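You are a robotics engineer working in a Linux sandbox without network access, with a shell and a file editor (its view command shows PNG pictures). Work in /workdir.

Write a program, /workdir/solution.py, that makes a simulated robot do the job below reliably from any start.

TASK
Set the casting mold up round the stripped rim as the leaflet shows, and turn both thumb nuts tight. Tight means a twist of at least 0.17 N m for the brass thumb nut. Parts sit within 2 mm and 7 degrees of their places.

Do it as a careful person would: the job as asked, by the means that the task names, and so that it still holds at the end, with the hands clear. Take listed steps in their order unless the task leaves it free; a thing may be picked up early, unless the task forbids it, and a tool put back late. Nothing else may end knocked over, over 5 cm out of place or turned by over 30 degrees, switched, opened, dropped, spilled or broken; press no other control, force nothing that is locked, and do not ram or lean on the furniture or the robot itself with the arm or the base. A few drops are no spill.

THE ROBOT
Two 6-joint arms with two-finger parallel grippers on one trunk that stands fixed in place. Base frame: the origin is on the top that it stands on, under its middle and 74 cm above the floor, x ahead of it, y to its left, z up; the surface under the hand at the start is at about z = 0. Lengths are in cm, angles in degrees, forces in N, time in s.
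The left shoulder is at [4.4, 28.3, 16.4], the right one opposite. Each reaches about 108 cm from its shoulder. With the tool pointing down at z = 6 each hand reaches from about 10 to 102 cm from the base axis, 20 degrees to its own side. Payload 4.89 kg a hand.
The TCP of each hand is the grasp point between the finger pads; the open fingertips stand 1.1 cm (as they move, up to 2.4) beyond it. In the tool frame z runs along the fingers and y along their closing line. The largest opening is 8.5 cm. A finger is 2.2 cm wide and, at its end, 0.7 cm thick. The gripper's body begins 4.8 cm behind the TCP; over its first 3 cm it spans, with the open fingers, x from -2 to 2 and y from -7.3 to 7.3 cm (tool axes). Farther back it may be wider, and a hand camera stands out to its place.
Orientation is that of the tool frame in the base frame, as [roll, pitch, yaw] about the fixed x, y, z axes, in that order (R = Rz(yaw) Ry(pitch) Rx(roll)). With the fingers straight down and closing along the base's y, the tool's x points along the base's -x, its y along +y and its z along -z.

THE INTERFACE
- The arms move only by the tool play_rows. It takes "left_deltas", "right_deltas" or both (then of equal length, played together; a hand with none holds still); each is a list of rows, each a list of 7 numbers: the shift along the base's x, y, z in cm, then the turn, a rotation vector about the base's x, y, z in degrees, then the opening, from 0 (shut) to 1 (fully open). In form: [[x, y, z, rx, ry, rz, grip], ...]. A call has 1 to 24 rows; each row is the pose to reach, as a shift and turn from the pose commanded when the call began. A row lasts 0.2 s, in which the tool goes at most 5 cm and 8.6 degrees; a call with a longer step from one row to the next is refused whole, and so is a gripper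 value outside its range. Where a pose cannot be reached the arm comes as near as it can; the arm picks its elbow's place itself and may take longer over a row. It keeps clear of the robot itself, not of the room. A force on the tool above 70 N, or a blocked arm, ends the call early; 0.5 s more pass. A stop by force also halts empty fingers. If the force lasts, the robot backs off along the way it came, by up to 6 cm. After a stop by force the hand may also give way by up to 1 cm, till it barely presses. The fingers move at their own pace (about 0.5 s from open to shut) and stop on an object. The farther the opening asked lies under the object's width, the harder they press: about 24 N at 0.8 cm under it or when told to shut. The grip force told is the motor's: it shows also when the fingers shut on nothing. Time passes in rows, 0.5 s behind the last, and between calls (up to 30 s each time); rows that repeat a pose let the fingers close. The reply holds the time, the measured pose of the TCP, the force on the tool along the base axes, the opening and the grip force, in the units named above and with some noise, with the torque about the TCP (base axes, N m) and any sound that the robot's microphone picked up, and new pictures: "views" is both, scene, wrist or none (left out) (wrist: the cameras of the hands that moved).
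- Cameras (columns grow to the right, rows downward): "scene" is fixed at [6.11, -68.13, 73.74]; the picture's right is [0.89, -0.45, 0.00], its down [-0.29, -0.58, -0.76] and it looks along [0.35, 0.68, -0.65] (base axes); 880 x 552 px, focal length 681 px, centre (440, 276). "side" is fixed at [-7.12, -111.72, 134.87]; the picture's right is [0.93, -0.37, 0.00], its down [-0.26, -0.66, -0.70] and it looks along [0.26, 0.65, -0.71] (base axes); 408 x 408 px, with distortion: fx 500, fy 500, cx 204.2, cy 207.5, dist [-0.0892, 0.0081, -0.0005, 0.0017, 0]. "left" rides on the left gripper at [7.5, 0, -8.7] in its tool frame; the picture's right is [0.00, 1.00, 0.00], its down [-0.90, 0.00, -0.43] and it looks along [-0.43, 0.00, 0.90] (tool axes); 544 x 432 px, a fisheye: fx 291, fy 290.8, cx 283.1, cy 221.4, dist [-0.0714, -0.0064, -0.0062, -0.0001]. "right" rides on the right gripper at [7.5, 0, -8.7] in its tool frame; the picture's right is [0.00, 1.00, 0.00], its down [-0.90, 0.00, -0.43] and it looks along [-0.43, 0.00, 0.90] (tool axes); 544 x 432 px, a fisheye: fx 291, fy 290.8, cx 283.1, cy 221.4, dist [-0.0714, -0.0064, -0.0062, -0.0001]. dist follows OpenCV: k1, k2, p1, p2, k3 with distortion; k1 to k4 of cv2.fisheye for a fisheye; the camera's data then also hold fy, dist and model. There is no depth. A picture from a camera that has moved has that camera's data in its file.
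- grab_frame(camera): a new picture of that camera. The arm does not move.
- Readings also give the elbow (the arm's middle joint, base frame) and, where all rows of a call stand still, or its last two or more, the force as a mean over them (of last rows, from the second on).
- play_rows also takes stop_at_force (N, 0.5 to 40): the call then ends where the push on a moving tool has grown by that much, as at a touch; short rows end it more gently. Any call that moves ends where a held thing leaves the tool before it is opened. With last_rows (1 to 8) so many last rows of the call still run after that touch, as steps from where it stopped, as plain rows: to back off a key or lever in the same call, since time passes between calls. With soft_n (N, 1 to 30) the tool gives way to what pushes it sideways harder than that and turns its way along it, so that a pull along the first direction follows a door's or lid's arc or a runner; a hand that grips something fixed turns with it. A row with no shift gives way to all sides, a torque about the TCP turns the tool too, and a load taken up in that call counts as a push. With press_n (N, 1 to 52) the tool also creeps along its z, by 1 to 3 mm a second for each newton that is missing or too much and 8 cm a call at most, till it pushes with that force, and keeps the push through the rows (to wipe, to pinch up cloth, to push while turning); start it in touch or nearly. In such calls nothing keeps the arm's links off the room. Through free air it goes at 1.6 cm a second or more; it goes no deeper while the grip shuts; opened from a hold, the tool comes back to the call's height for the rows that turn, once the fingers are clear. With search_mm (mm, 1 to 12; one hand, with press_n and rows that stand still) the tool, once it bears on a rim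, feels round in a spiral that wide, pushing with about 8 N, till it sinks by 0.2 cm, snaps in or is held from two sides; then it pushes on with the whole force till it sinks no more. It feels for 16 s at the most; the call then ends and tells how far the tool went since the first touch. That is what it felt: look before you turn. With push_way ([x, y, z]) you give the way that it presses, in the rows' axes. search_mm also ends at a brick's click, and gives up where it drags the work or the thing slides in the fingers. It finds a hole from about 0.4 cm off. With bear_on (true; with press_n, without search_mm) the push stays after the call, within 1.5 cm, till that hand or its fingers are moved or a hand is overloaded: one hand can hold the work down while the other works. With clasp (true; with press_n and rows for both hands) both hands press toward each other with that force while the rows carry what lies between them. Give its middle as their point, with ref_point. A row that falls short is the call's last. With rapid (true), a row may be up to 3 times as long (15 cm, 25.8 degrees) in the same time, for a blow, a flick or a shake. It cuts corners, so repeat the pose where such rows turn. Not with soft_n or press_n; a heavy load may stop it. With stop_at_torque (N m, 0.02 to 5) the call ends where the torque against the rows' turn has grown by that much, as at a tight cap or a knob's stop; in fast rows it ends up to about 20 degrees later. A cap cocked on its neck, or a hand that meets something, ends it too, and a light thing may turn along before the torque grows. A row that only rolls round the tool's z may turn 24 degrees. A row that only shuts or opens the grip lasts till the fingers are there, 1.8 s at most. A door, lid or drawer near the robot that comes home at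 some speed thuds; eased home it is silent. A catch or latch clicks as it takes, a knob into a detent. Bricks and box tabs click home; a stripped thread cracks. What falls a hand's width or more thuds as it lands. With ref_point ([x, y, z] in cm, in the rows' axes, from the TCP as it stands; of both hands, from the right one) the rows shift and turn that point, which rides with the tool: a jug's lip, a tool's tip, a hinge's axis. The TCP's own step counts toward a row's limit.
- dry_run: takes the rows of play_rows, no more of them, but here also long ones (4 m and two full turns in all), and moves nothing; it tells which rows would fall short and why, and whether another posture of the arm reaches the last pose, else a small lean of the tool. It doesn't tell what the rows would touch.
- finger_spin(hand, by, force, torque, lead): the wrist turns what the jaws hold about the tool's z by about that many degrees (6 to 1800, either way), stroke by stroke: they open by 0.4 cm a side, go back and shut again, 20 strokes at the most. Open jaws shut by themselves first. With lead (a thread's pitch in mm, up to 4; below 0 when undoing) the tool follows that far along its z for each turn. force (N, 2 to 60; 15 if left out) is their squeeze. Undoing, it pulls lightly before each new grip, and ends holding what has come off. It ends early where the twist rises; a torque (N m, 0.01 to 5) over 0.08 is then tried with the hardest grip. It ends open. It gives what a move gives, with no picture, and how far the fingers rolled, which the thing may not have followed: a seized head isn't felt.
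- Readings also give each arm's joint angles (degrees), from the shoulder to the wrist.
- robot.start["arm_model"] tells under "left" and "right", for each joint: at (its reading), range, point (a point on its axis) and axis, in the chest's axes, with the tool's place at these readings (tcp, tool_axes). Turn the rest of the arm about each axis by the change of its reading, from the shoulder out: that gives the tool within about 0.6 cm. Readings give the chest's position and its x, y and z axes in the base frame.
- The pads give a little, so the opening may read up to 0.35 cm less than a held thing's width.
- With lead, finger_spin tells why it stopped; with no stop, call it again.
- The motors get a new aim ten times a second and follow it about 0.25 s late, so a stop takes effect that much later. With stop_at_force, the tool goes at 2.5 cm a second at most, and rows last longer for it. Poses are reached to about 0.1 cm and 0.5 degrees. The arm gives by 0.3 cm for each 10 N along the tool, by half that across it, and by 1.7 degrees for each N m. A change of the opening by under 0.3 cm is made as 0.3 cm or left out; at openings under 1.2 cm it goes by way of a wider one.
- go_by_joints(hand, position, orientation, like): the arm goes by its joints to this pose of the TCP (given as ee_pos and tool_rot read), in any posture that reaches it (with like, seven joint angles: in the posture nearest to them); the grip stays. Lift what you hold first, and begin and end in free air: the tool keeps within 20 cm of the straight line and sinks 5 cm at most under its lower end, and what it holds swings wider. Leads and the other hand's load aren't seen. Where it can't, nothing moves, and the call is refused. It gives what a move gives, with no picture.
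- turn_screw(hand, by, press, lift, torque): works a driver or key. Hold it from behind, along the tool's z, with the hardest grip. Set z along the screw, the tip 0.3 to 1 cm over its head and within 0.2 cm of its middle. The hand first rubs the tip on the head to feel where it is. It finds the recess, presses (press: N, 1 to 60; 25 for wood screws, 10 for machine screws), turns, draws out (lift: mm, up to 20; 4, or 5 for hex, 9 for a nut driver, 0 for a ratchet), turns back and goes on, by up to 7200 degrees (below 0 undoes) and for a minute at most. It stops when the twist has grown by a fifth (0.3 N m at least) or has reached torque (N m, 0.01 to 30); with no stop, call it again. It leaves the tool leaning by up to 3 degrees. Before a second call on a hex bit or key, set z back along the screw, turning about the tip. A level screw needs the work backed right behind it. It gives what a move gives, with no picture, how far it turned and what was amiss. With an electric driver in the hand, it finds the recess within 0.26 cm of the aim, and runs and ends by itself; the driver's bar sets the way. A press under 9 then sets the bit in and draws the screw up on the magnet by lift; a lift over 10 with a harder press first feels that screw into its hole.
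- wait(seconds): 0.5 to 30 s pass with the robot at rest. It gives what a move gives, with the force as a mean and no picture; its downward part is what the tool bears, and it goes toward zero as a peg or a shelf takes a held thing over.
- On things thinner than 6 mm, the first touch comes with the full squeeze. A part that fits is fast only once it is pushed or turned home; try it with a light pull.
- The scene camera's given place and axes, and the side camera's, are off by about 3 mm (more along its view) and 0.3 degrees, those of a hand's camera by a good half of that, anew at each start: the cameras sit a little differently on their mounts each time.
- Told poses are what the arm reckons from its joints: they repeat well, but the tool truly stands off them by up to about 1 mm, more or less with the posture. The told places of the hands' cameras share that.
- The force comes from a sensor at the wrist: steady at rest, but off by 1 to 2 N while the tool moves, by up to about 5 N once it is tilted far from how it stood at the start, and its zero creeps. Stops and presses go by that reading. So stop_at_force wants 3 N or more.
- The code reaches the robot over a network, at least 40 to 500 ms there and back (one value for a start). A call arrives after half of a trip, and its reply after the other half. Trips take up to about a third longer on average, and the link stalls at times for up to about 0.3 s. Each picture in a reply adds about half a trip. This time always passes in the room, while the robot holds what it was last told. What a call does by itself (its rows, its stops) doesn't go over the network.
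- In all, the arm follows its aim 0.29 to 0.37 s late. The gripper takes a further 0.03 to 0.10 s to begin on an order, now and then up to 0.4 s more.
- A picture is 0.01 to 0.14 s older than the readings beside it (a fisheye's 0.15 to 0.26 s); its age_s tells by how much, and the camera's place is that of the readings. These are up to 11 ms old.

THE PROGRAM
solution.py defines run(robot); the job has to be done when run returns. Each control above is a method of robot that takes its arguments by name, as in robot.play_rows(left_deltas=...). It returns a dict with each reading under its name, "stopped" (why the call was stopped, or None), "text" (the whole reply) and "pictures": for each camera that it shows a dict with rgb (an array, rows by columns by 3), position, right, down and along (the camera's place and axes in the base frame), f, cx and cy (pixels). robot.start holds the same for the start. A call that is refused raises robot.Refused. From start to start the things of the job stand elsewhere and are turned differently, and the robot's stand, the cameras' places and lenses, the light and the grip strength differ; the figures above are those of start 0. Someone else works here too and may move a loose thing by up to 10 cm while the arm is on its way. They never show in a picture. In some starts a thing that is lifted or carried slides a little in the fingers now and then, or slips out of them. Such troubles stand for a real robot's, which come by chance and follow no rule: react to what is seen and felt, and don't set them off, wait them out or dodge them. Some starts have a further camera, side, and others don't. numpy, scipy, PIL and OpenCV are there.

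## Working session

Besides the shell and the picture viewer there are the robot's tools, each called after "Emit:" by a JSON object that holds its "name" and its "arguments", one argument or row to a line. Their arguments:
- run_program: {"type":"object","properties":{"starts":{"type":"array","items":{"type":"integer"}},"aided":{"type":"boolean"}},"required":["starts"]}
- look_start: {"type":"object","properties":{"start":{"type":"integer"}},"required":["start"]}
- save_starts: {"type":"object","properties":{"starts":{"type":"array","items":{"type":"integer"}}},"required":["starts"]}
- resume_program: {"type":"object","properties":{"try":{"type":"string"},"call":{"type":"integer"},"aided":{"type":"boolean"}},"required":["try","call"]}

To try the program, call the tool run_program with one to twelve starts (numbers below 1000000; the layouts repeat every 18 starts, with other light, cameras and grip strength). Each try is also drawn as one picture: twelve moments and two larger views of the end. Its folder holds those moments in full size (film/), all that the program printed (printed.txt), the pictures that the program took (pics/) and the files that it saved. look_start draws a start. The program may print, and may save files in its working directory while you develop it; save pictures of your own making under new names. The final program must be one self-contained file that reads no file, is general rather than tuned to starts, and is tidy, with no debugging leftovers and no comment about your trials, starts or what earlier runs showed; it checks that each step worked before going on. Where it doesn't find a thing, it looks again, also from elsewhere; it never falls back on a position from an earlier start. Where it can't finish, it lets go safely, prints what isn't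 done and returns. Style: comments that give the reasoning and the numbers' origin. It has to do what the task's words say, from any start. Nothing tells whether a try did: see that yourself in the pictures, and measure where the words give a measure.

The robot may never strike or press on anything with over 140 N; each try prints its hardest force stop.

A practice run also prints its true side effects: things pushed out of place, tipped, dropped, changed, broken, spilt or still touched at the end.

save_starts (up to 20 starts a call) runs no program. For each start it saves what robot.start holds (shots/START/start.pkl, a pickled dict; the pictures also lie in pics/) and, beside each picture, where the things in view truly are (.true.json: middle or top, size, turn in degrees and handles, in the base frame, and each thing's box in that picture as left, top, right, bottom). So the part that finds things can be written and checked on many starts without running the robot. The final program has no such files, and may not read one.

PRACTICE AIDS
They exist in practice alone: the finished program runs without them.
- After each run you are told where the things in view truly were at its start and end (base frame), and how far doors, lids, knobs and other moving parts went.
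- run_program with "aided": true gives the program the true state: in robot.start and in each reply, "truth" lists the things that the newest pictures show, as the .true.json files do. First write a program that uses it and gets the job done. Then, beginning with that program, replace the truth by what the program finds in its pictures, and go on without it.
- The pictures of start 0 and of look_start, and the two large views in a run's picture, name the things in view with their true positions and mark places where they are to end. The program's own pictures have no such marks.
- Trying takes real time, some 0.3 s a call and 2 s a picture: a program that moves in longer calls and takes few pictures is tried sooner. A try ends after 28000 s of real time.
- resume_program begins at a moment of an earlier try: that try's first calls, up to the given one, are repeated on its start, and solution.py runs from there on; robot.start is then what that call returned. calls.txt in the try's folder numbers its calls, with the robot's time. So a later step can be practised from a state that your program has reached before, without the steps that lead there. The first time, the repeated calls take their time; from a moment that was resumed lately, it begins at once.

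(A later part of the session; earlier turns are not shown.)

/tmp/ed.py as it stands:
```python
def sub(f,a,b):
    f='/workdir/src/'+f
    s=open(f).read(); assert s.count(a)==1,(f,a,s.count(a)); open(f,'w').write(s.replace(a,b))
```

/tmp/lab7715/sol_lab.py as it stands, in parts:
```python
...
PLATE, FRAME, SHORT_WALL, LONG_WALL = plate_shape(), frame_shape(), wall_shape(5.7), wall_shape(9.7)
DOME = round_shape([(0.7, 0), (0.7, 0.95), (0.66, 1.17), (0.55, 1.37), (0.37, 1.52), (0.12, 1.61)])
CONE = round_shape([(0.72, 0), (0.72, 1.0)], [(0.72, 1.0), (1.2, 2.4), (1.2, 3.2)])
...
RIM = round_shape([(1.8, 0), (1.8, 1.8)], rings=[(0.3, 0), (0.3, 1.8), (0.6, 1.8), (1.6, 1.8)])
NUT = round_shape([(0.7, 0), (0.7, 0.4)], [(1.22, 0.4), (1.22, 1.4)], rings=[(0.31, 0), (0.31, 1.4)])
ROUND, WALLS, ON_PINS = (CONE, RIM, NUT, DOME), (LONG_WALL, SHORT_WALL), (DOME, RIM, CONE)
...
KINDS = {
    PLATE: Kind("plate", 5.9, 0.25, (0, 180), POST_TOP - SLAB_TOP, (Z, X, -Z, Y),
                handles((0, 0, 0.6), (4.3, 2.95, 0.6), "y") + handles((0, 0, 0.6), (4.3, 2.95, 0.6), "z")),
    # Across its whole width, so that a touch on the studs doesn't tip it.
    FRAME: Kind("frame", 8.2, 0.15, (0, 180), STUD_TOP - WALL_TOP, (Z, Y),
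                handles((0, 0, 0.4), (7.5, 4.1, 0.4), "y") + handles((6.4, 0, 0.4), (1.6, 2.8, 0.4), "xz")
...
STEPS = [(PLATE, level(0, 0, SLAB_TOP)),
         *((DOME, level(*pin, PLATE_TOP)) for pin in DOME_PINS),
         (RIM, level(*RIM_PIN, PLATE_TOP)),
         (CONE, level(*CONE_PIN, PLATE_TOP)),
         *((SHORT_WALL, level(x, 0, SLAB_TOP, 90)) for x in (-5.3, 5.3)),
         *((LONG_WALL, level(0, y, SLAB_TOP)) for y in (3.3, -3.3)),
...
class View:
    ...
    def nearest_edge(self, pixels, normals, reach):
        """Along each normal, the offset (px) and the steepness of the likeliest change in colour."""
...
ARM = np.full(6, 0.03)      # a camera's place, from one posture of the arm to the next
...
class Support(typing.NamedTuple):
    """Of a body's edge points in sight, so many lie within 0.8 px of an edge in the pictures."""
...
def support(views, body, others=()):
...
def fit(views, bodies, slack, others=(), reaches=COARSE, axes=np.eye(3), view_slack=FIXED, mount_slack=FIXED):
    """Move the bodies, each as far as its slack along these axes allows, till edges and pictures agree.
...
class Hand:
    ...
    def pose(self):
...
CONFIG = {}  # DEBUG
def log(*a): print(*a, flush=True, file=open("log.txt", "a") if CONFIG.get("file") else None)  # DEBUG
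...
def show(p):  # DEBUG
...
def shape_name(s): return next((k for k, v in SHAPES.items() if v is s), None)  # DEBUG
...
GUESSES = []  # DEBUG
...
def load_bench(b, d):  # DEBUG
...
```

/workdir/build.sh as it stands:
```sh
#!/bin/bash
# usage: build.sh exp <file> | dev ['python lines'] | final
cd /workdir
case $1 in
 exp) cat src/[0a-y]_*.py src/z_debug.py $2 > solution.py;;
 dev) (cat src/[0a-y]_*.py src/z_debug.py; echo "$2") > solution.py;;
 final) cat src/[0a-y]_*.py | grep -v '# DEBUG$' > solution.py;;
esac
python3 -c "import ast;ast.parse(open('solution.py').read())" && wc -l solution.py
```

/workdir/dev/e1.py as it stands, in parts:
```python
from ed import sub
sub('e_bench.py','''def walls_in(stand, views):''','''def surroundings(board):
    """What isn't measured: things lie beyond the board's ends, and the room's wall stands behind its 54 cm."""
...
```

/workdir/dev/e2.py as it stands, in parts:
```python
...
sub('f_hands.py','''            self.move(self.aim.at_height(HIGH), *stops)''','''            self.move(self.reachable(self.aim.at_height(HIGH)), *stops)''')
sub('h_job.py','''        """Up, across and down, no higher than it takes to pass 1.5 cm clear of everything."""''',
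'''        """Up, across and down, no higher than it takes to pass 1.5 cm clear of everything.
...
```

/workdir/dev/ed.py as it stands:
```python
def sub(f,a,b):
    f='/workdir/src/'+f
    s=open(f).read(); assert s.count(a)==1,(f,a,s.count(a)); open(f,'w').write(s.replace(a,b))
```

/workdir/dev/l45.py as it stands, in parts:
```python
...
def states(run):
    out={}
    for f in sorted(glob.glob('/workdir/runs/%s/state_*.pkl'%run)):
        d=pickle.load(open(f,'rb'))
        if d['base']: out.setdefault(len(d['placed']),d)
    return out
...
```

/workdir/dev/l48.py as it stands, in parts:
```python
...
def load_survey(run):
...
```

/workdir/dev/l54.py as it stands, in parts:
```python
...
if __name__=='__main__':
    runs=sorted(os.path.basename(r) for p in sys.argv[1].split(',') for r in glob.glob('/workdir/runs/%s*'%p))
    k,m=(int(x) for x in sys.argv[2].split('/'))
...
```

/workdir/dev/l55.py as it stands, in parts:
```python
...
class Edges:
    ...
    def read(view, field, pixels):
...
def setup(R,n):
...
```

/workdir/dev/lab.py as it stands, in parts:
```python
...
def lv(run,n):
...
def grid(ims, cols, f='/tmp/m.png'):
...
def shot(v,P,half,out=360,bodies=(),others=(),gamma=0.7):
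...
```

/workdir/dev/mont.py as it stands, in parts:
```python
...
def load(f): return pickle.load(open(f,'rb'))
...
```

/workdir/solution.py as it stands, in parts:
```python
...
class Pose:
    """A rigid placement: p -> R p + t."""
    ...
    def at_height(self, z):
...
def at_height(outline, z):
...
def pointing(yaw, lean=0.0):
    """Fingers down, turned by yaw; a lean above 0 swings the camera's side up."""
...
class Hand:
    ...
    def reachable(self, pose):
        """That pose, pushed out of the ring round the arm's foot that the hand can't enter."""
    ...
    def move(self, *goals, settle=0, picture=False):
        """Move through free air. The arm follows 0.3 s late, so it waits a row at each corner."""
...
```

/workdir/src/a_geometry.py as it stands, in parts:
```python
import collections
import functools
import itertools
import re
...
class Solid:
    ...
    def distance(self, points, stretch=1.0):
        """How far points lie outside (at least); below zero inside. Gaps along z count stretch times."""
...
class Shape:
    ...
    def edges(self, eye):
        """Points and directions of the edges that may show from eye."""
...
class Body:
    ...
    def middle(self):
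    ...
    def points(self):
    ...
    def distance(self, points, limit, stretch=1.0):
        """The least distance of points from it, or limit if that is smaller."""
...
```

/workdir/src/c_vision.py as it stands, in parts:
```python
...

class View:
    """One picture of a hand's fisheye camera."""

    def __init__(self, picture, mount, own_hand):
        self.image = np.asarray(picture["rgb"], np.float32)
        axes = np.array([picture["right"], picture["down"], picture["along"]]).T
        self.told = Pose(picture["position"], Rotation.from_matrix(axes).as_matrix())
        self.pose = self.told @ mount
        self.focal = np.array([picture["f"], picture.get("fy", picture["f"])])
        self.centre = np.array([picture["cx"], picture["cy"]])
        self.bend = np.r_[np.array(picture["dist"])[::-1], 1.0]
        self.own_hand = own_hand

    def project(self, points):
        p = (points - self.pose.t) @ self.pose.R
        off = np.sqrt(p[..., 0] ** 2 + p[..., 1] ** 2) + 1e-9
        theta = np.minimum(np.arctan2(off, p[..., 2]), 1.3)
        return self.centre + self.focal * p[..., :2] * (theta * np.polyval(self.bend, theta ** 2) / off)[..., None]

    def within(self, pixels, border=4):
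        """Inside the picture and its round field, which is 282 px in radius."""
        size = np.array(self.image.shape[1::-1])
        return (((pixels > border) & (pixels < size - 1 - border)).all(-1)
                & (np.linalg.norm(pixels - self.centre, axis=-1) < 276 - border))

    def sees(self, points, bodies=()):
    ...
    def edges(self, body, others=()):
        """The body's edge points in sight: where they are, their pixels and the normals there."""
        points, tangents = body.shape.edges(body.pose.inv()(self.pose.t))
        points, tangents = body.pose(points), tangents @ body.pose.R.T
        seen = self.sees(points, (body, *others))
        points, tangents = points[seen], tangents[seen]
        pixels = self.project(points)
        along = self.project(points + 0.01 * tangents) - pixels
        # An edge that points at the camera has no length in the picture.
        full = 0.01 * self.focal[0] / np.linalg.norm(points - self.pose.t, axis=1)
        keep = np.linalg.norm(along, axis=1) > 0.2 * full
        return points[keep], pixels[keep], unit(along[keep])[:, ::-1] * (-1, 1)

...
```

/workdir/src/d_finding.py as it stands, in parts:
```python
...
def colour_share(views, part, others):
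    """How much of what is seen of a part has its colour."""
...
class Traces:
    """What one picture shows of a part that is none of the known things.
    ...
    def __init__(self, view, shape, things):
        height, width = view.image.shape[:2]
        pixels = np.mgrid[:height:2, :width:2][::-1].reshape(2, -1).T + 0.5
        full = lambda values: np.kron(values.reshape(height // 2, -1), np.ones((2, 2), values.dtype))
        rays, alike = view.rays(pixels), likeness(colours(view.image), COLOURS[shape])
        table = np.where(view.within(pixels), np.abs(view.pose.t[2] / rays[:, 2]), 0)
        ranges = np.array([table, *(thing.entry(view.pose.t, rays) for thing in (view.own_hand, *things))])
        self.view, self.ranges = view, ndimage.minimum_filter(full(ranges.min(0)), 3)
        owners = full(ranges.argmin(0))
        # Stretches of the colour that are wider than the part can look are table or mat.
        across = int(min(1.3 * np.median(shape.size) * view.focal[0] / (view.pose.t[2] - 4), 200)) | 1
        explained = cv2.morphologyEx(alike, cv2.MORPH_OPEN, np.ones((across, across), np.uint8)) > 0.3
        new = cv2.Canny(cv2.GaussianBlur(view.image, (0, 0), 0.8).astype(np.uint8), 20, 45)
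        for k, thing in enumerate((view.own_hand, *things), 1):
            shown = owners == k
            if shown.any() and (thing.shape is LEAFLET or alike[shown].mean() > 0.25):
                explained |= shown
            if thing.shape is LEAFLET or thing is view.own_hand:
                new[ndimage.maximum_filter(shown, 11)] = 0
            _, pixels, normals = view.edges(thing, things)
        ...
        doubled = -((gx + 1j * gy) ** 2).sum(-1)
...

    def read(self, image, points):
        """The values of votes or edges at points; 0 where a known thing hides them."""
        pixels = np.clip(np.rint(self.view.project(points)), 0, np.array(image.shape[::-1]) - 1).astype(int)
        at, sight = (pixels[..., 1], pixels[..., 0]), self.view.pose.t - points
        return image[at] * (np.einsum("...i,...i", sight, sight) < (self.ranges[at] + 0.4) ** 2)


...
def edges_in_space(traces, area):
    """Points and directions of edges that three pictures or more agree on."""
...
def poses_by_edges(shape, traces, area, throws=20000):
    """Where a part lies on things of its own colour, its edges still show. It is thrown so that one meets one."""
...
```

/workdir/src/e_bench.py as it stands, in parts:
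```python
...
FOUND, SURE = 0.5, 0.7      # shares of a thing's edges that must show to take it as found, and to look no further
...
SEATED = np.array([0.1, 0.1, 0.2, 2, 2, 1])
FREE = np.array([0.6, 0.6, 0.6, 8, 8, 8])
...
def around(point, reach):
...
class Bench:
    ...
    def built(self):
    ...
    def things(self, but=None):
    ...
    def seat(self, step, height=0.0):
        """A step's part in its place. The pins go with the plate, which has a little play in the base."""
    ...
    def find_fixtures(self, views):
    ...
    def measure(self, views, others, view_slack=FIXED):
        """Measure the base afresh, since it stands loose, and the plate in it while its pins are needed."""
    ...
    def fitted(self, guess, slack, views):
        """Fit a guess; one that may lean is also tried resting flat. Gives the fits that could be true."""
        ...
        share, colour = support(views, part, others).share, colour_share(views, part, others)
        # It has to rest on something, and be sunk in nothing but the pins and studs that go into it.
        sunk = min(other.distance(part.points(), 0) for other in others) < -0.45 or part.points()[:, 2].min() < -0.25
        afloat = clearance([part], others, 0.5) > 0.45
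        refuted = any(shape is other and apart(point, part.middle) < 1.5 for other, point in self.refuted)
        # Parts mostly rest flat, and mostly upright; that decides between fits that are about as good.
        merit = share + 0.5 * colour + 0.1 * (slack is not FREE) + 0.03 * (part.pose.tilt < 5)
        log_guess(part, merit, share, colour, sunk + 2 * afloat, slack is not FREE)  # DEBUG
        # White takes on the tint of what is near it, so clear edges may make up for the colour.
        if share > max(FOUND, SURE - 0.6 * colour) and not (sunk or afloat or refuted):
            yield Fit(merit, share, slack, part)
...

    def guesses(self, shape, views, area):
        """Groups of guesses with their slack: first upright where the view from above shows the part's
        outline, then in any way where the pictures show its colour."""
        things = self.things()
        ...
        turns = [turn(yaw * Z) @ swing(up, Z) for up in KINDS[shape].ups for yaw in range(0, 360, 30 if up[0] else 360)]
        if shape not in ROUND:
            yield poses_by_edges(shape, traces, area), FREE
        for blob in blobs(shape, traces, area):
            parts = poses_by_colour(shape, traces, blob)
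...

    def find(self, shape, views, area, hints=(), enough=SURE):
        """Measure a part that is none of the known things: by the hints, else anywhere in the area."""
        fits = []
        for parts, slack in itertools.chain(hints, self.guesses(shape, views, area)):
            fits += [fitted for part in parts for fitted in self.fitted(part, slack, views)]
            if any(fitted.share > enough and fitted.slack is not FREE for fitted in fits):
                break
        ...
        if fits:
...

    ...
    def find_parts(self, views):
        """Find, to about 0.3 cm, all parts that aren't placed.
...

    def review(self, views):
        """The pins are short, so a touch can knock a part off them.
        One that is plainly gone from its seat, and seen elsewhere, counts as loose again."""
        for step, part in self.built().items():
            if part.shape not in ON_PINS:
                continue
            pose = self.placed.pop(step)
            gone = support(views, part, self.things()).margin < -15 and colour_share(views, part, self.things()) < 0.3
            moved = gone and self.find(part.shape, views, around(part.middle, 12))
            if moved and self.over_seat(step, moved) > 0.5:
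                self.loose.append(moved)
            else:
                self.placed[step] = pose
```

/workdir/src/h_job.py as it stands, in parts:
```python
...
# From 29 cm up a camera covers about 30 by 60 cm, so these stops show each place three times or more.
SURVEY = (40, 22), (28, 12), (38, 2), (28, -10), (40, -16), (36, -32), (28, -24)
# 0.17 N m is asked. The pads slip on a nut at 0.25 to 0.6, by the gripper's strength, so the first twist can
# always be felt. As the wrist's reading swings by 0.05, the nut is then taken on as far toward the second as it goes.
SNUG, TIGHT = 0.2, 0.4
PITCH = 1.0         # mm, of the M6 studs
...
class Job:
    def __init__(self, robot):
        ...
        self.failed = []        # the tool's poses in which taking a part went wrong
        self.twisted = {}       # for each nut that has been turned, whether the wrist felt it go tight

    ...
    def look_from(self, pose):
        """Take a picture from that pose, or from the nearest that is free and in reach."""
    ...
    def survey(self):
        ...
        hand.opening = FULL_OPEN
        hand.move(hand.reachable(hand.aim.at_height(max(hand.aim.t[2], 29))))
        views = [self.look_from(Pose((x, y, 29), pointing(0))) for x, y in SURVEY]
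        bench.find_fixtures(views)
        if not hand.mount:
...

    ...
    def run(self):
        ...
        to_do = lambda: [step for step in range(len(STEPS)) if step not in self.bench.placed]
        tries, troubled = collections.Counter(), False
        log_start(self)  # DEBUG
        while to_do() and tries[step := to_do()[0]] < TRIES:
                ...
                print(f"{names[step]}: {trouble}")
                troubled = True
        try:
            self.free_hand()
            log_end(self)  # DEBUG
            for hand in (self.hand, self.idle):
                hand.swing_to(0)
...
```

```bash
cd /workdir/dev; cat > l58.py <<'E'
# seats: true (just accepted) vs false (next steps) under plain and novel-edge support
from lab import *
import re
S.log=lambda *a:0
def known_edges(view,things):
    mask=np.zeros(view.image.shape[:2],np.uint8)
    for thing in things:
        _, pixels, normals = view.edges(thing, things)
        ends = pixels[:, None] + normals[:, None, ::-1] * ((-4, 4), (4, -4))
        cv2.polylines(mask, np.rint(16*ends).astype(np.int32), False, 1, 2, shift=4)
    return mask>0
def sup2(views,masks,body,others):
    good=seen=0
    for view,m in zip(views,masks):
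        _, pixels, normals = view.edges(body, others)
        keep=~m[tuple(np.rint(pixels).astype(int).T[::-1])]; pixels,normals=pixels[keep],normals[keep]
        if len(pixels):
            offset, steepness = view.nearest_edge(pixels, normals, 1.5)
            good, seen = good + ((np.abs(offset) < 0.8) & (steepness > 2.5)).sum(), seen + len(pixels)
    return Support(good,seen)
res=collections.defaultdict(list)
runs=sorted(os.path.basename(r) for p in sys.argv[1].split(',') for r in glob.glob('/workdir/runs/%s*'%p))
for R in runs:
    sts=[pickle.load(open(f,'rb')) for f in sorted(glob.glob('/workdir/runs/%s/state_*.pkl'%R))]
    for a,d in zip(sts,sts[1:]):
        if len(d['placed'])==len(a['placed'])+1 and d['view']==a['view']+3:
            step=len(a['placed']); b=Bench(); load_bench(b,d); vs=[lv(R,k) for k in range(d['view']-2,d['view']+1)]
            try: b.measure(vs,b.loose,ARM)
            except Trouble: continue
            for s,true in ((step+1,False),(step,True)):
                if s>11: continue
                if true: b.placed.pop(step)
                others=b.things(b.leaflet); masks=[known_edges(v,others) for v in vs]; best=[]
                for h in (0,0.6):
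                    part=b.seat(s,h); fit(vs,[part],[SEATED],others); u=sup2(vs,masks,part,others)
                    best.append((support(vs,part,others).share,u.share,u.seen,colour_share(vs,part,others)))
                res[KINDS[STEPS[s][0]].name,true].append(max(best))
for k in sorted(res):
    a=np.array(res[k]); f=(lambda x:np.sort(x)[[0,1,len(x)//2]]) if k[1] else (lambda x:np.sort(x)[[-1,-2,len(x)//2]])
    print(k,len(a),'plain',f(a[:,0]).round(2),'novel',f(a[:,1]).round(2),'seen',a[:,2].min(),'colour',f(a[:,3]).round(2))
E
(python3 l58.py 019,020 > /tmp/r0.txt 2>&1 &) ; python3 l58.py 023,026 > /tmp/r1.txt 2>&1; sleep 15; cat /tmp/r0.txt /tmp/r1.txt
```

```text
('cone', False) 7 plain [0.41 0.39 0.28] novel [0.37 0.37 0.26] seen 140.0 colour [0. 0. 0.]
('cone', True) 7 plain [0.76 0.79 0.85] novel [0.74 0.79 0.85] seen 250.0 colour [0.66 0.69 0.73]
('dome', False) 14 plain [0.48 0.48 0.37] novel [0.48 0.44 0.3 ] seen 33.0 colour [0.04 0.03 0.  ]
('dome', True) 14 plain [0.81 0.84 0.91] novel [0.83 0.85 0.91] seen 109.0 colour [0.84 0.85 0.97]
('frame', False) 7 plain [0.54 0.51 0.46] novel [0.47 0.4  0.35] seen 573.0 colour [0.21 0.19 0.17]
('frame', True) 7 plain [0.73 0.74 0.86] novel [0.74 0.76 0.88] seen 737.0 colour [0.69 0.69 0.74]
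('long wall', False) 14 plain [0.65 0.57 0.52] novel [0.55 0.5  0.35] seen 269.0 colour [0.78 0.76 0.69]
('long wall', True) 14 plain [0.79 0.8  0.9 ] novel [0.79 0.79 0.95] seen 232.0 colour [0.72 0.74 0.78]
('nut', False) 13 plain [0.46 0.44 0.33] novel [0.46 0.41 0.24] seen 118.0 colour [0.08 0.   0.  ]
('nut', True) 6 plain [0.81 0.83 0.83] novel [0.83 0.83 0.85] seen 184.0 colour [0.65 0.68 0.72]
('plate', True) 7 plain [0.69 0.74 0.78] novel [0.7  0.75 0.78] seen 494.0 colour [0.91 0.92 0.94]
('rim', False) 7 plain [0.37 0.35 0.25] novel [0.35 0.33 0.22] seen 493.0 colour [0.05 0.05 0.03]
('rim', True) 7 plain [0.9  0.91 0.91] novel [0.9 0.9 0.9] seen 591.0 colour [0.7  0.8  0.82]
('short wall', False) 14 plain [0.61 0.61 0.54] novel [0.39 0.36 0.23] seen 51.0 colour [0.93 0.92 0.77]
('short wall', True) 14 plain [0.74 0.79 0.84] novel [0.75 0.79 0.84] seen 145.0 colour [0.63 0.64 0.77]
('cone', False) 8 plain [0.43 0.4  0.34] novel [0.44 0.38 0.31] seen 173.0 colour [0. 0. 0.]
('cone', True) 8 plain [0.73 0.77 0.82] novel [0.71 0.76 0.82] seen 256.0 colour [0.68 0.69 0.74]
('dome', False) 16 plain [0.44 0.43 0.37] novel [0.41 0.4  0.32] seen 26.0 colour [0.15 0.1  0.  ]
('dome', True) 16 plain [0.83 0.85 0.91] novel [0.85 0.85 0.91] seen 110.0 colour [0.89 0.9  0.97]
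('frame', False) 5 plain [0.53 0.44 0.44] novel [0.43 0.37 0.33] seen 574.0 colour [0.2  0.14 0.14]
('frame', True) 5 plain [0.7  0.71 0.76] novel [0.7  0.75 0.78] seen 627.0 colour [0.68 0.69 0.71]
('long wall', False) 13 plain [0.61 0.58 0.52] novel [0.51 0.48 0.38] seen 221.0 colour [0.78 0.78 0.73]
('long wall', True) 11 plain [0.78 0.8  0.84] novel [0.76 0.78 0.85] seen 232.0 colour [0.72 0.75 0.79]
('nut', False) 10 plain [0.5  0.43 0.37] novel [0.48 0.42 0.28] seen 111.0 colour [0.06 0.   0.  ]
('nut', True) 5 plain [0.75 0.79 0.83] novel [0.71 0.77 0.79] seen 175.0 colour [0.69 0.7  0.72]
('plate', True) 8 plain [0.75 0.76 0.78] novel [0.77 0.78 0.79] seen 499.0 colour [0.91 0.92 0.93]
('rim', False) 8 plain [0.35 0.35 0.3 ] novel [0.34 0.34 0.31] seen 457.0 colour [0.06 0.05 0.03]
('rim', True) 8 plain [0.88 0.89 0.91] novel [0.88 0.88 0.91] seen 592.0 colour [0.77 0.78 0.8 ]
('short wall', False) 16 plain [0.58 0.55 0.49] novel [0.4  0.32 0.24] seen 55.0 colour [0.96 0.9  0.76]
('short wall', True) 15 plain [0.73 0.74 0.82] novel [0.71 0.72 0.86] seen 163.0 colour [0.65 0.67 0.76]
```

```bash
cd /workdir/dev; cat > e4.py <<'E'
from ed import sub
sub('a_geometry.py','import collections\n','import collections\nimport copy\n')
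sub('c_vision.py','''        self.own_hand = own_hand

''','''        self.own_hand = own_hand
        self.taken = np.zeros(self.image.shape[:2], np.uint8)

    def without(self, things):
        """The same view, in which the edges of these things speak for nothing else."""
        view = copy.copy(self)
        view.taken = self.taken.copy()
        for thing in things:
            _, pixels, normals = self.edges(thing, things)
            ends = pixels[:, None] + normals[:, None, ::-1] * ((-4, 4), (4, -4))
            cv2.polylines(view.taken, np.rint(16 * ends).astype(np.int32), False, 1, 2, shift=4)
        return view

''')
sub('c_vision.py','''        keep = np.linalg.norm(along, axis=1) > 0.2 * full
''','''        keep = (np.linalg.norm(along, axis=1) > 0.2 * full) & (self.taken[indices(pixels)] == 0)
''')
sub('c_vision.py','''class View:
    """One picture''','''def indices(pixels):
    return tuple(np.rint(pixels[..., k]).astype(int) for k in (1, 0))


class View:
    """One picture''')
sub('d_finding.py','''        new = cv2.Canny(cv2.GaussianBlur(view.image, (0, 0), 0.8).astype(np.uint8), 20, 45)
''','''        new = cv2.Canny(cv2.GaussianBlur(view.image, (0, 0), 0.8).astype(np.uint8), 20, 45) * (view.taken == 0)
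''')
sub('d_finding.py','''            _, pixels, normals = view.edges(thing, things)
            ends = pixels[:, None] + normals[:, None, ::-1] * ((-4, 4), (4, -4))
            cv2.polylines(new, np.rint(ends).astype(np.int32), False, 0, 2)
''','')
sub('d_finding.py','''        pixels = np.clip(np.rint(self.view.project(points)), 0, np.array(image.shape[::-1]) - 1).astype(int)
        at, sight = (pixels[..., 1], pixels[..., 0]), self.view.pose.t - points
''','''        at = indices(np.clip(self.view.project(points), 0, np.array(image.shape[::-1]) - 1))
        sight = self.view.pose.t - points
''')
sub('e_bench.py','''        # White takes on the tint of what is near it, so clear edges may make up for the colour.
        if share > max(FOUND, SURE - 0.6 * colour) and not (sunk or afloat or refuted):''','''        # Clear edges may make up for a tinted colour. A white wall needs them anyway: glare on the wood's grain,
        # or its empty place on the white base, gives it a share of up to 0.55.
        if share > max(FOUND + 0.1 * (shape in WALLS), SURE - 0.6 * colour) and not (sunk or afloat or refuted):''')
sub('e_bench.py','''        """Groups of guesses with their slack: first upright where the view from above shows the part's
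        outline, then in any way where the pictures show its colour."""''','''        """Groups of guesses with their slack: first upright where the view from above shows the part's
        outline, then in any way where the pictures show its edges, and its colour."""''')
sub('e_bench.py','''        if shape not in ROUND:
            yield poses_by_edges(shape, traces, area), FREE
''','''        yield poses_by_edges(shape, traces, area), FREE
''')
sub('e_bench.py','''        fits = []
        for parts, slack in itertools.chain(hints, self.guesses(shape, views, area)):
            fits += [fitted for part in parts for fitted in self.fitted(part, slack, views)]
''','''        fits, rest = [], [view.without(self.things()) for view in views]
        for parts, slack in itertools.chain(hints, self.guesses(shape, rest, area)):
            fits += [fitted for part in parts for fitted in self.fitted(part, slack, rest)]
''')
E
python3 e4.py; (python3 l54.py 019,020,023,026 0/2 > /tmp/r0.txt 2>&1 &) ; python3 l54.py 019,020,023,026 1/2 > /tmp/r1.txt 2>&1; sleep 25; cat /tmp/r0.txt /tmp/r1.txt | sort -k1,1 -k2,2n > /tmp/new.txt; grep -c " ok " /tmp/new.txt; grep -v " ok " /tmp/new.txt; awk '{t+=$NF} END {print t}' /tmp/new.txt; grep -v ^018 /tmp/base.txt | awk '{t+=$NF} END {print t}'
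```

```text
84
026_start46 64 SHORT_WALL NONE None true [37.4 -6.4  5.2] off 6 8s
026_start46 67 SHORT_WALL NONE None true [37.4 -6.4  5.2] off 5 7s
026_start46 75 SHORT_WALL WRONG [36.9 -6.5  6.4] t65 0.61(307) col 0.84 true [37.4 -6.4  5.2] off 1 7s
026_start46 78 SHORT_WALL NONE None true [37.4 -6.4  5.2] off 11 6s
026_start46 81 SHORT_WALL NONE None true [37.4 -6.4  5.2] off 12 7s
026_start46 105 SHORT_WALL NONE None true [37.4 -6.4  5.2] off 42 7s
026_start46 108 SHORT_WALL NONE None true [37.4 -6.4  5.2] off 42 7s
026_start53 98 LONG_WALL NONE None true [29.3 22.6  2.3] off 15 8s
026_start53 101 LONG_WALL NONE None true [29.3 22.6  2.3] off 18 8s
026_start53 107 LONG_WALL NONE None true [29.3 22.6  2.3] off 18 8s
675
508
```

```bash
cd /workdir/dev; grep "026_start53 1\|WRONG" /tmp/new.txt | cut -c1-120; cat > l59.py <<'E'
from l55 import *
for R,n in (('026_start46',64),('026_start46',67),('026_start46',75)):
    b,vs,shape,t,at=setup(R,n); CONFIG['keep']=1; GUESSES.clear()
    rest=[v.without(b.things()) for v in vs]
    tr=[Traces(v,shape,b.things()) for v in rest]; ps=poses_by_edges(shape,tr,around(at,15))
    fits=[f for p in ps for f in b.fitted(p,FREE,rest)]
    print(n,len(fits))
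    for g in sorted(GUESSES,key=lambda g:-g[0])[:4]: print('   merit %.2f share %.2f col %.2f bad %d flat %d'%g[:5],g[5].middle.round(2),round(g[5].pose.tilt),support(vs,g[5],b.things()),[(shape_name(o.shape),round(o.distance(g[5].points(),0),2)) for o in b.things() if o.distance(g[5].points(),0)<0])
E
python3 l59.py
```

```text
026_start46 75 SHORT_WALL WRONG [36.9 -6.5  6.4] t65 0.61(307) col 0.84 true [37.4 -6.4  5.2] off 1 7s
026_start53 16 PLATE ok  [43.3 11.2  1.1] t0 0.86(484) col 0.97 true  off 15 1s
026_start53 101 LONG_WALL NONE None true [29.3 22.6  2.3] off 18 8s
026_start53 107 LONG_WALL NONE None true [29.3 22.6  2.3] off 18 8s
026_start53 113 LONG_WALL ok  [29.2 22.5  2.3] t90 0.94(531) col 0.91 true  off 14 3s
026_start53 119 LONG_WALL ok  [29.2 22.5  2.3] t90 0.91(533) col 0.91 true  off 14 3s
026_start53 125 LONG_WALL ok  [29.2 22.5  2.3] t90 0.93(645) col 0.90 true  off 13 3s
026_start53 131 LONG_WALL ok  [29.2 22.5  2.2] t90 0.91(699) col 0.92 true  off 15 3s
026_start53 137 LONG_WALL ok  [29.3 22.5  2.2] t90 0.92(480) col 0.87 true  off 14 3s
64 0
   merit 1.20 share 0.82 col 0.77 bad 1 flat 0 [37.38 -6.4   5.25] 6 Support(good=np.int64(380), seen=472) [('CONE', np.float64(-0.48))]
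   merit 1.20 share 0.81 col 0.77 bad 1 flat 0 [37.38 -6.4   5.25] 174 Support(good=np.int64(381), seen=472) [('CONE', np.float64(-0.49))]
   merit 1.19 share 0.82 col 0.75 bad 1 flat 0 [37.38 -6.4   5.25] 6 Support(good=np.int64(379), seen=472) [('CONE', np.float64(-0.48))]
   merit 1.19 share 0.81 col 0.76 bad 1 flat 0 [37.38 -6.4   5.25] 6 Support(good=np.int64(382), seen=472) [('PLATE', np.float64(-0.01)), ('CONE', np.float64(-0.49))]
67 0
   merit 1.14 share 0.75 col 0.78 bad 1 flat 0 [37.46 -6.41  5.18] 6 Support(good=np.int64(283), seen=392) [('PLATE', np.float64(-0.08)), ('CONE', np.float64(-0.54))]
   merit 1.14 share 0.75 col 0.78 bad 1 flat 0 [37.46 -6.41  5.18] 6 Support(good=np.int64(284), seen=393) [('PLATE', np.float64(-0.07)), ('CONE', np.float64(-0.54))]
   merit 1.12 share 0.74 col 0.76 bad 1 flat 0 [37.46 -6.41  5.18] 174 Support(good=np.int64(284), seen=393) [('PLATE', np.float64(-0.07)), ('CONE', np.float64(-0.54))]
   merit 1.06 share 0.68 col 0.77 bad 1 flat 0 [37.46 -6.29  5.19] 171 Support(good=np.int64(282), seen=412) [('PLATE', np.float64(-0.08)), ('CONE', np.float64(-0.54))]
75 0
   merit 0.95 share 0.65 col 0.60 bad 1 flat 0 [37.46 -6.43  5.22] 174 Support(good=np.int64(229), seen=332) [('PLATE', np.float64(-0.01)), ('CONE', np.float64(-0.49))]
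   merit 0.95 share 0.63 col 0.65 bad 1 flat 0 [37.35 -6.42  5.2 ] 173 Support(good=np.int64(212), seen=313) [('PLATE', np.float64(-0.02)), ('CONE', np.float64(-0.52))]
   merit 0.95 share 0.65 col 0.60 bad 1 flat 0 [37.46 -6.43  5.22] 174 Support(good=np.int64(228), seen=332) [('PLATE', np.float64(-0.01)), ('CONE', np.float64(-0.49))]
   merit 0.95 share 0.65 col 0.60 bad 1 flat 0 [37.46 -6.43  5.22] 6 Support(good=np.int64(230), seen=333) [('PLATE', np.float64(-0.01)), ('CONE', np.float64(-0.49))]
```

```bash
cd /workdir/dev; cat > e5.py <<'E'
from ed import sub
sub('e_bench.py','''        # It has to rest on something, and be sunk in nothing but the pins and studs that go into it.
        sunk = min(other.distance(part.points(), 0) for other in others) < -0.45 or part.points()[:, 2].min() < -0.25
''','''        # It has to rest on something, and be sunk in nothing but the pins and studs that go into it.
        # A big part may have shoved aside those that stand on the pins.
        firm = [other for other in others if shape in ROUND or other.shape not in ON_PINS]
        sunk = min(other.distance(part.points(), 0) for other in firm) < -0.45 or part.points()[:, 2].min() < -0.25
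''')
E
python3 e5.py; cat > l60.py <<'E'
# review statistics: pinned parts at later looks at the mold
from lab import *
S.log=lambda *a:0
res=collections.defaultdict(list)
runs=sorted(os.path.basename(r) for p in sys.argv[1].split(',') for r in glob.glob('/workdir/runs/%s*'%p))
for R in runs:
    sts=[pickle.load(open(f,'rb')) for f in sorted(glob.glob('/workdir/runs/%s/state_*.pkl'%R))]
    for a,d in zip(sts,sts[1:]):
        if len(d['placed'])==len(a['placed'])+1 and d['view']==a['view']+3:
            b=Bench(); load_bench(b,d); vs=[lv(R,k) for k in range(d['view']-2,d['view']+1)]
            try: b.measure(vs,b.loose,ARM)
            except Trouble: continue
            for step,part in b.built().items():
                if part.shape in ON_PINS:
                    pose=b.placed.pop(step); o=b.things(); part=b.seat(step); u=support(vs,part,o); fit(vs,[part],[SEATED],o); w=support(vs,part,o); b.placed[step]=pose
                    res[KINDS[part.shape].name].append((u.share,w.share,w.seen,colour_share(vs,part,o),len(d['placed'])))
for k in sorted(res):
    a=np.array(res[k]); print(k,len(a),'least plain',np.sort(a[:,0])[:4].round(2),'seen',np.sort(a[:,2])[:4],'colour',np.sort(a[:,3])[:4].round(2)); print('   ',a[np.argsort(a[:,1])[:4]].round(2).tolist())
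E
(python3 l60.py 019,020 > /tmp/r0.txt 2>&1 &) ; python3 l60.py 023,026 > /tmp/r1.txt 2>&1; sleep 15; cat /tmp/r0.txt /tmp/r1.txt
```

```text
cone 48 least plain [0.4  0.42 0.46 0.46] seen [195. 196. 196. 198.] colour [0.48 0.57 0.57 0.57]
    [[0.69, 0.66, 321.0, 0.81, 8.0], [0.71, 0.68, 317.0, 0.7, 9.0], [0.68, 0.7, 319.0, 0.7, 9.0], [0.75, 0.73, 315.0, 0.71, 7.0]]
dome 131 least plain [0.35 0.35 0.42 0.43] seen [56. 56. 58. 59.] colour [0.67 0.68 0.71 0.71]
    [[0.69, 0.7, 59.0, 0.74, 7.0], [0.58, 0.73, 103.0, 0.92, 10.0], [0.65, 0.73, 96.0, 0.94, 10.0], [0.75, 0.75, 115.0, 0.9, 4.0]]
rim 55 least plain [0.45 0.53 0.53 0.54] seen [610. 612. 614. 616.] colour [0.64 0.65 0.69 0.69]
    [[0.45, 0.77, 658.0, 0.77, 11.0], [0.76, 0.8, 655.0, 0.77, 10.0], [0.72, 0.8, 643.0, 0.82, 11.0], [0.83, 0.81, 656.0, 0.78, 10.0]]
cone 44 least plain [0.32 0.34 0.36 0.36] seen [191. 191. 196. 197.] colour [0.54 0.56 0.56 0.58]
    [[0.36, 0.58, 245.0, 0.56, 11.0], [0.6, 0.68, 320.0, 0.65, 9.0], [0.66, 0.69, 315.0, 0.68, 9.0], [0.54, 0.69, 206.0, 0.67, 6.0]]
dome 128 least plain [0.15 0.26 0.26 0.33] seen [55. 59. 59. 60.] colour [0.69 0.69 0.7  0.75]
    [[0.43, 0.73, 79.0, 0.97, 7.0], [0.75, 0.73, 111.0, 0.95, 10.0], [0.5, 0.74, 132.0, 0.97, 8.0], [0.7, 0.74, 117.0, 0.98, 6.0]]
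rim 52 least plain [0.41 0.42 0.5  0.51] seen [599. 599. 614. 617.] colour [0.65 0.66 0.69 0.72]
    [[0.42, 0.68, 628.0, 0.72, 11.0], [0.5, 0.71, 703.0, 0.76, 11.0], [0.41, 0.75, 630.0, 0.79, 11.0], [0.68, 0.79, 625.0, 0.86, 10.0]]
```

```bash
cd /workdir/dev; python3 - <<'E'
s=open('/workdir/src/e_bench.py').read()
a=s.index('    def review(self, views):')
s=s[:a]+'''    def review(self, views):
        """The pins are short, so a touch can knock a part off them. One that is seen to have left its seat counts
        as loose again. In its seat, a part shows 0.58 of its edges and 0.48 of its colour at the least."""
        for step, seat in self.built().items():
            if seat.shape not in ON_PINS:
                continue
            pose, part = self.placed.pop(step), self.seat(step)
            fit(views, [part], [SEATED], self.things())
            shown = support(views, part, self.things())
            if shown.seen > 40 and shown.share < 0.55:
                part = self.find(seat.shape, views, around(seat.middle, 12), [([seat], FREE)])
                log("  review", step, shown, part and show(part.pose))  # DEBUG
            if part and np.linalg.norm(part.middle - self.seat(step).middle) > 0.4:
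                self.loose.append(part)
            elif part or colour_share(views, seat, self.things()) > 0.25:
                self.placed[step] = pose
'''
open('/workdir/src/e_bench.py','w').write(s)
E
cat > l61.py <<'E'
from l55 import *
R='026_start46'
for n in (64,67,75):
    b,vs,shape,t,at=setup(R,n); S.log=print
    f=b.find(shape,vs,around(at,15)); print(f and f.middle.round(1))
    if f: b.loose.append(f)
    b.review(vs); print(sorted(b.placed),[(shape_name(p.shape),p.middle.round(1)) for p in b.loose if p.shape in ON_PINS])
E
python3 l61.py
```

```text
  find 64 SHORT_WALL guesses 47 ['1.20/0.82free t6', '1.20/0.81free t174', '1.19/0.82free t6']
[37.4 -6.4  5.2]
[0, 1, 2, 3, 5] [('CONE', array([38.4, -7.6,  4.7]))]
  find 67 SHORT_WALL guesses 33 ['1.14/0.75free t6', '1.14/0.75free t6', '1.13/0.74free t6']
[37.5 -6.4  5.3]
  find 67 CONE guesses 68 ['1.24/0.77free t18', '1.22/0.75free t12', '1.22/0.75free t18']
  review 4 Support(good=np.int64(56), seen=167) (38.42 -6.91 3.25 | -2.2 18.4 -90.7)
[0, 1, 2, 3, 4, 5] []
  find 75 SHORT_WALL guesses 29 ['0.95/0.65free t174', '0.95/0.63free t173', '0.95/0.65free t174']
[37.4 -6.4  5.2]
  find 75 CONE guesses 94 ['1.12/0.68free t15', '1.12/0.68free t15', '1.11/0.67free t15']
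  review 4 Support(good=np.int64(56), seen=208) (38.25 -7.16 3.25 | -12.7 -9.5 162.1)
[0, 1, 2, 3, 5] [('CONE', array([38.4, -7.6,  4.8]))]
```

```bash
cd /workdir/dev; cat > e6.py <<'E'
from ed import sub
sub('h_job.py','''        tries, troubled = collections.Counter(), False
''','''        tries, troubles, troubled = collections.Counter(), collections.Counter(), False
''')
sub('h_job.py','''                troubled = True
''','''                troubled = True
                # When things keep going wrong, something else may have been taken for the part.
                troubles[step] += 1
                self.bench.stale |= troubles[step] % 3 == 0
''')
E
python3 e6.py; cat l48.py
```

```text
from lab import *
import time, re
def load_survey(run):
    vs=[lv(run,n) for n in range(1,8)]
    f='/workdir/runs/%s/log.txt'%run
    l=[l for l in open(f if os.path.exists(f) else f.replace('log','printed')) if l.startswith('mount')][0]
    m=[float(x) for x in l.split('(')[1].split(')')[0].replace('|','').split()]
    mount=Pose(m[:3],Rotation.from_euler('xyz',m[3:],degrees=True).as_matrix())
    truth=[]
    for v in vs:
        v.pose=v.told@mount
        for t in v.truth:
            if not any(t['name']==u['name'] and np.linalg.norm(np.array(t['centre'])-u['centre'])<0.5 for u in truth): truth.append(t)
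    return vs,truth
RUNS=[os.path.basename(d) for d in sorted(glob.glob('/workdir/runs/02[0-2]_start*')+glob.glob('/workdir/runs/019_start*')+glob.glob('/workdir/runs/018_start*'))]
if __name__=='__main__':
  CONFIG['keep']=1
  runs=RUNS[int(sys.argv[1])::2] if sys.argv[1] in '01' else sys.argv[1].split(',')
  for run in runs:
    vs,truth=load_survey(run); b=Bench(); t0=time.time()
    b.find_fixtures(vs); t1=time.time(); GUESSES.clear()
    T={t['name']:np.array(t['centre']) for t in truth}
    out=['stand %s'%(b.stand and (b.stand.middle-T['slotted wall stand'])[:2].round(2)),'leaf %s'%(b.leaflet and b.leaflet.pose.t[:2].round(1))]
    out.append('base %s %.2f stand %.2f'%((b.base.middle-T.get('mold base',0))[:2].round(2),support(vs,b.base).share,support(vs,b.stand).share))
    if len(sys.argv)>2: CONFIG['walls']=1; walls_in(b.stand,vs); CONFIG['walls']=0
    if len(sys.argv)<3:
      b.find_parts(vs)
      for t in truth:
        if NAMES.get(t['name']) in (None,'BASE','STAND'): continue
        sh=SHAPES[NAMES[t['name']]]; c=[p for p in b.loose if p.shape is sh]
        p=min(c,key=lambda p:apart(p.middle,np.array(t['centre'])),default=None)
        g=[g for g in GUESSES if p and apart(g[5].middle,p.middle)<0.01 and g[5].shape is sh]
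        bad=p is None or apart(p.middle,np.array(t['centre']))>0.6 or abs(p.pose.tilt-t['tilt'])>20 and sh in (CONE,DOME,PLATE)
        if bad or (g and g[-1][1]<0.6): out.append(('!!' if bad else '')+NAMES[t['name']][:3]+(' %.2f'%g[-1][1] if g else '')+(' %s/%s t%.0f/%.0f'%(p and p.middle.round(1),t['centre'],p.pose.tilt if p else -1,t['tilt']) if bad else ''))
    print(run,'t %.0f %.0f'%(t1-t0,time.time()-t1),len(GUESSES),' '.join(out),flush=True)
```

```bash
cd /workdir/dev; sed -i "s#glob.glob('/workdir/runs/02\[0-2\]_start\*')#glob.glob('/workdir/runs/02[0-36]_start*')#" l48.py; (python3 l48.py 0 > /tmp/r0.txt 2>&1 &) ; python3 l48.py 1 > /tmp/r1.txt 2>&1; sleep 30; cat /tmp/r0.txt /tmp/r1.txt | sort | sed 's/stand \[[^]]*\] leaf \[[^]]*\] base \[[^]]*\]//' | cut -c1-200
```

```text
018_start0 t 5 8 16  0.78 stand 0.84
018_start15 t 5 16 35  0.79 stand 0.86
018_start5 t 5 17 38  0.85 stand 0.91 !!DOM 0.82 [14.5  1.1  1.3]/[14.5, 1.1, 0.7] t4/90
018_start6 t 5 8 16  0.79 stand 0.81
019_start0 t 5 8 16  0.77 stand 0.80
019_start12 t 5 34 123  0.87 stand 0.93
019_start15 t 5 16 38  0.79 stand 0.88
019_start6 t 5 8 16  0.84 stand 0.91
020_start1 t 5 7 16  0.82 stand 0.91
020_start2 t 5 8 20  0.79 stand 0.86
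020_start4 t 5 8 16  0.80 stand 0.88
020_start7 t 4 8 16  0.84 stand 0.89
021_start26 t 5 7 16  0.84 stand 0.90
021_start27 t 5 8 16  0.86 stand 0.90
021_start28 t 5 8 16  0.85 stand 0.89
021_start29 t 5 8 16  0.82 stand 0.88
022_start31 t 5 8 16  0.82 stand 0.85
022_start32 t 4 8 20  0.70 stand 0.79
022_start34 t 5 16 41  0.73 stand 0.80 !!DOM 0.61 [16.2  2.1  1.2]/[16.3, 2.4, 0.8] t93/0
022_start35 t 5 8 16  0.86 stand 0.90
022_start37 t 5 8 16  0.73 stand 0.83
022_start38 t 5 8 20  0.79 stand 0.82
022_start39 t 5 29 107  0.78 stand 0.91 RIM 0.58
022_start40 t 4 8 16  0.77 stand 0.87
022_start41 t 5 16 42  0.80 stand 0.88 !!DOM 0.66 [14.3  1.3  0.9]/[14.5, 1.1, 0.7] t0/90
022_start42 t 4 8 20  0.76 stand 0.86
022_start44 t 5 8 16  0.85 stand 0.90
022_start45 t 5 8 16  0.80 stand 0.88 RIM 0.55
023_start45 t 5 34 115  0.80 stand 0.86 RIM 0.55
023_start46 t 5 8 16  0.79 stand 0.86
023_start49 t 5 8 16  0.72 stand 0.82
023_start50 t 5 8 20  0.82 stand 0.87
026_start46 t 5 8 16  0.80 stand 0.85
026_start53 t 5 8 16  0.83 stand 0.87
```

```bash
cd /workdir/dev; cat > l62.py <<'E'
from l48 import *
CONFIG['keep']=1; ims=[]
for run in ('022_start45','022_start39'):
    vs,truth=load_survey(run); b=Bench(); b.find_fixtures(vs); GUESSES.clear(); b.find_parts(vs)
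    t=next(t for t in truth if 'rim' in t['name']); p=next(p for p in b.loose if p.shape is RIM); print(t['centre'],t['tilt'],p.middle.round(1),round(p.pose.tilt),support(vs,p,b.things(p)))
    for g in sorted([g for g in GUESSES if g[5].shape is RIM],key=lambda g:-g[0])[:5]: print('   merit %.2f share %.2f col %.2f bad %d flat %d'%g[:5],g[5].middle.round(1),round(g[5].pose.tilt))
    ims+=[shot(v,p.middle,30,230,[p]) for v in vs]
grid(ims,7)
E
python3 l62.py
```

```text
[13.3, 8.2, 0.9] 0 [13.4  7.9  0.9] 0 Support(good=np.int64(444), seen=785)
   merit 1.16 share 0.55 col 0.96 bad 0 flat 1 [13.4  7.9  0.9] 0
   merit 1.10 share 0.59 col 0.97 bad 0 flat 0 [13.3  8.   0.7] 2
[16.9, 17.9, 1.3] 14 [17.1 17.5  1.7] 90 Support(good=np.int64(489), seen=842)
   merit 1.24 share 0.65 col 0.92 bad 1 flat 1 [17.  17.9  0.9] 0
   merit 1.23 share 0.64 col 0.92 bad 1 flat 1 [17.  17.9  0.9] 0
   merit 1.20 share 0.62 col 0.90 bad 1 flat 1 [17.1 17.8  0.9] 0
   merit 1.15 share 0.58 col 0.94 bad 0 flat 1 [17.1 17.5  1.7] 90
   merit 1.13 share 0.55 col 0.95 bad 0 flat 1 [17.1 17.6  1.8] 90
```

View /tmp/m.png

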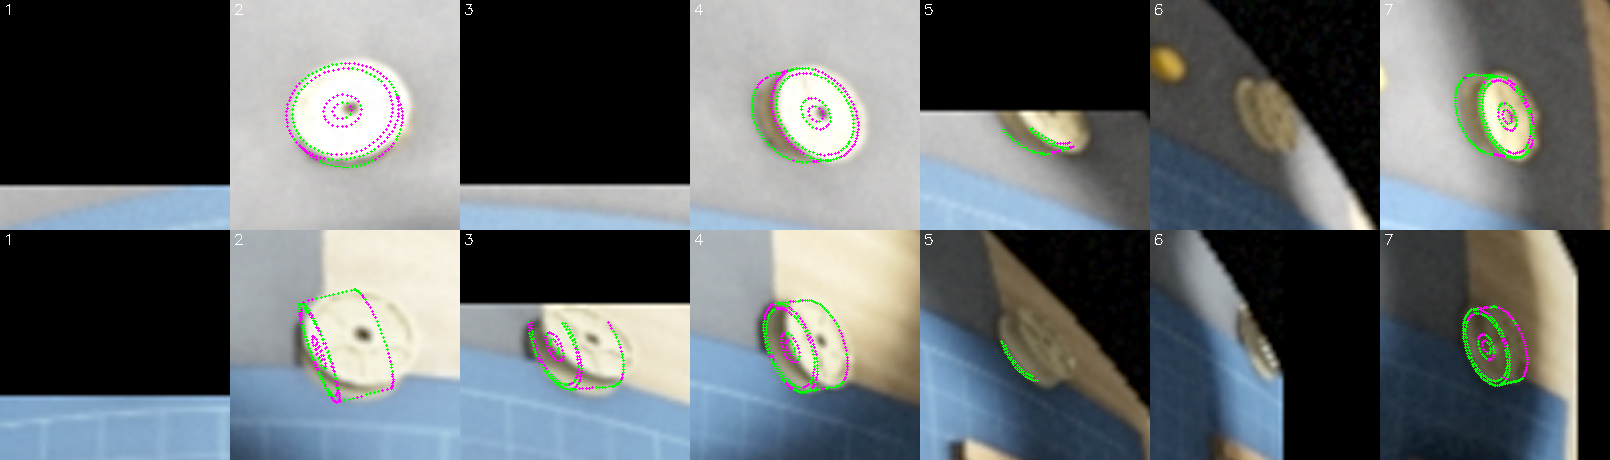

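```bash
cd /workdir/dev; cat > e7.py <<'E'
from ed import sub
sub('h_job.py','''SURVEY = (40, 22), (28, 12), (38, 2), (28, -10), (40, -16), (36, -32), (28, -24)
''','''SURVEY = (40, 22), (28, 12), (38, 2), (28, -10), (40, -16), (36, -32), (28, -24)
# Glare or a bad angle would spoil a second round like the first, so each has its own shift and height.
ROUNDS = (0, 0, 29), (-6, 4, 25), (2, -4, 25)
''')
sub('h_job.py','''        self.twisted = {} ''','''        self.rounds = itertools.cycle(ROUNDS)
        self.twisted = {} ''')
sub('h_job.py','''        hand.move(hand.reachable(hand.aim.at_height(max(hand.aim.t[2], 29))))
        views = [self.look_from(Pose((x, y, 29), pointing(0))) for x, y in SURVEY]
''','''        stops = at_height(SURVEY, 0) + next(self.rounds)
        hand.move(hand.reachable(hand.aim.at_height(max(hand.aim.t[2], stops[0, 2]))))
        views = [self.look_from(Pose(stop, pointing(0))) for stop in stops]
''')
E
python3 e7.py; cd ..; ./build.sh final; python3 dev/undefined.py | grep -v "unused local"; awk 'length>120' solution.py; cd dev; timeout 280 python3 l45.py lie 5,7 8 2>&1 | tail -8
```

```text
1933 solution.py
unused globals: ['run']
unused methods: []
long lines: []
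5 short wall lie [('0B', 5), ('10B', 3)]
7 long wall lie [('10B', 4), ('210B', 4)]
```

```bash
cd /workdir/dev; cat > l63.py <<'E'
from l55 import *
b,vs,shape,t,at=setup('026_start53',90)
for sh in (PLATE,CONE,DOME,RIM,NUT,FRAME):
    rest=[v.without(b.things()) for v in vs]; tr=[Traces(v,sh,b.things()) for v in rest]
    print(shape_name(sh),len(edges_in_space(tr,around((200,200),3))[0]),poses_by_edges(sh,tr,around((200,200),3)),len(edges_in_space(tr,around(at,13))[0]), b.find(sh,vs,around((25,10),8)))
E
python3 l63.py; cd ..; ./build.sh dev 'CONFIG.update(limit=3000)'
```

```text
PLATE 0 [] 0 None
CONE 0 [] 0 None
DOME 0 [] 125 None
RIM 0 [] 1242 <sol_lab.Body object at 0x7f15c5bb6570>
NUT 0 [] 113 None
FRAME 0 [] 77 None
2045 solution.py
```

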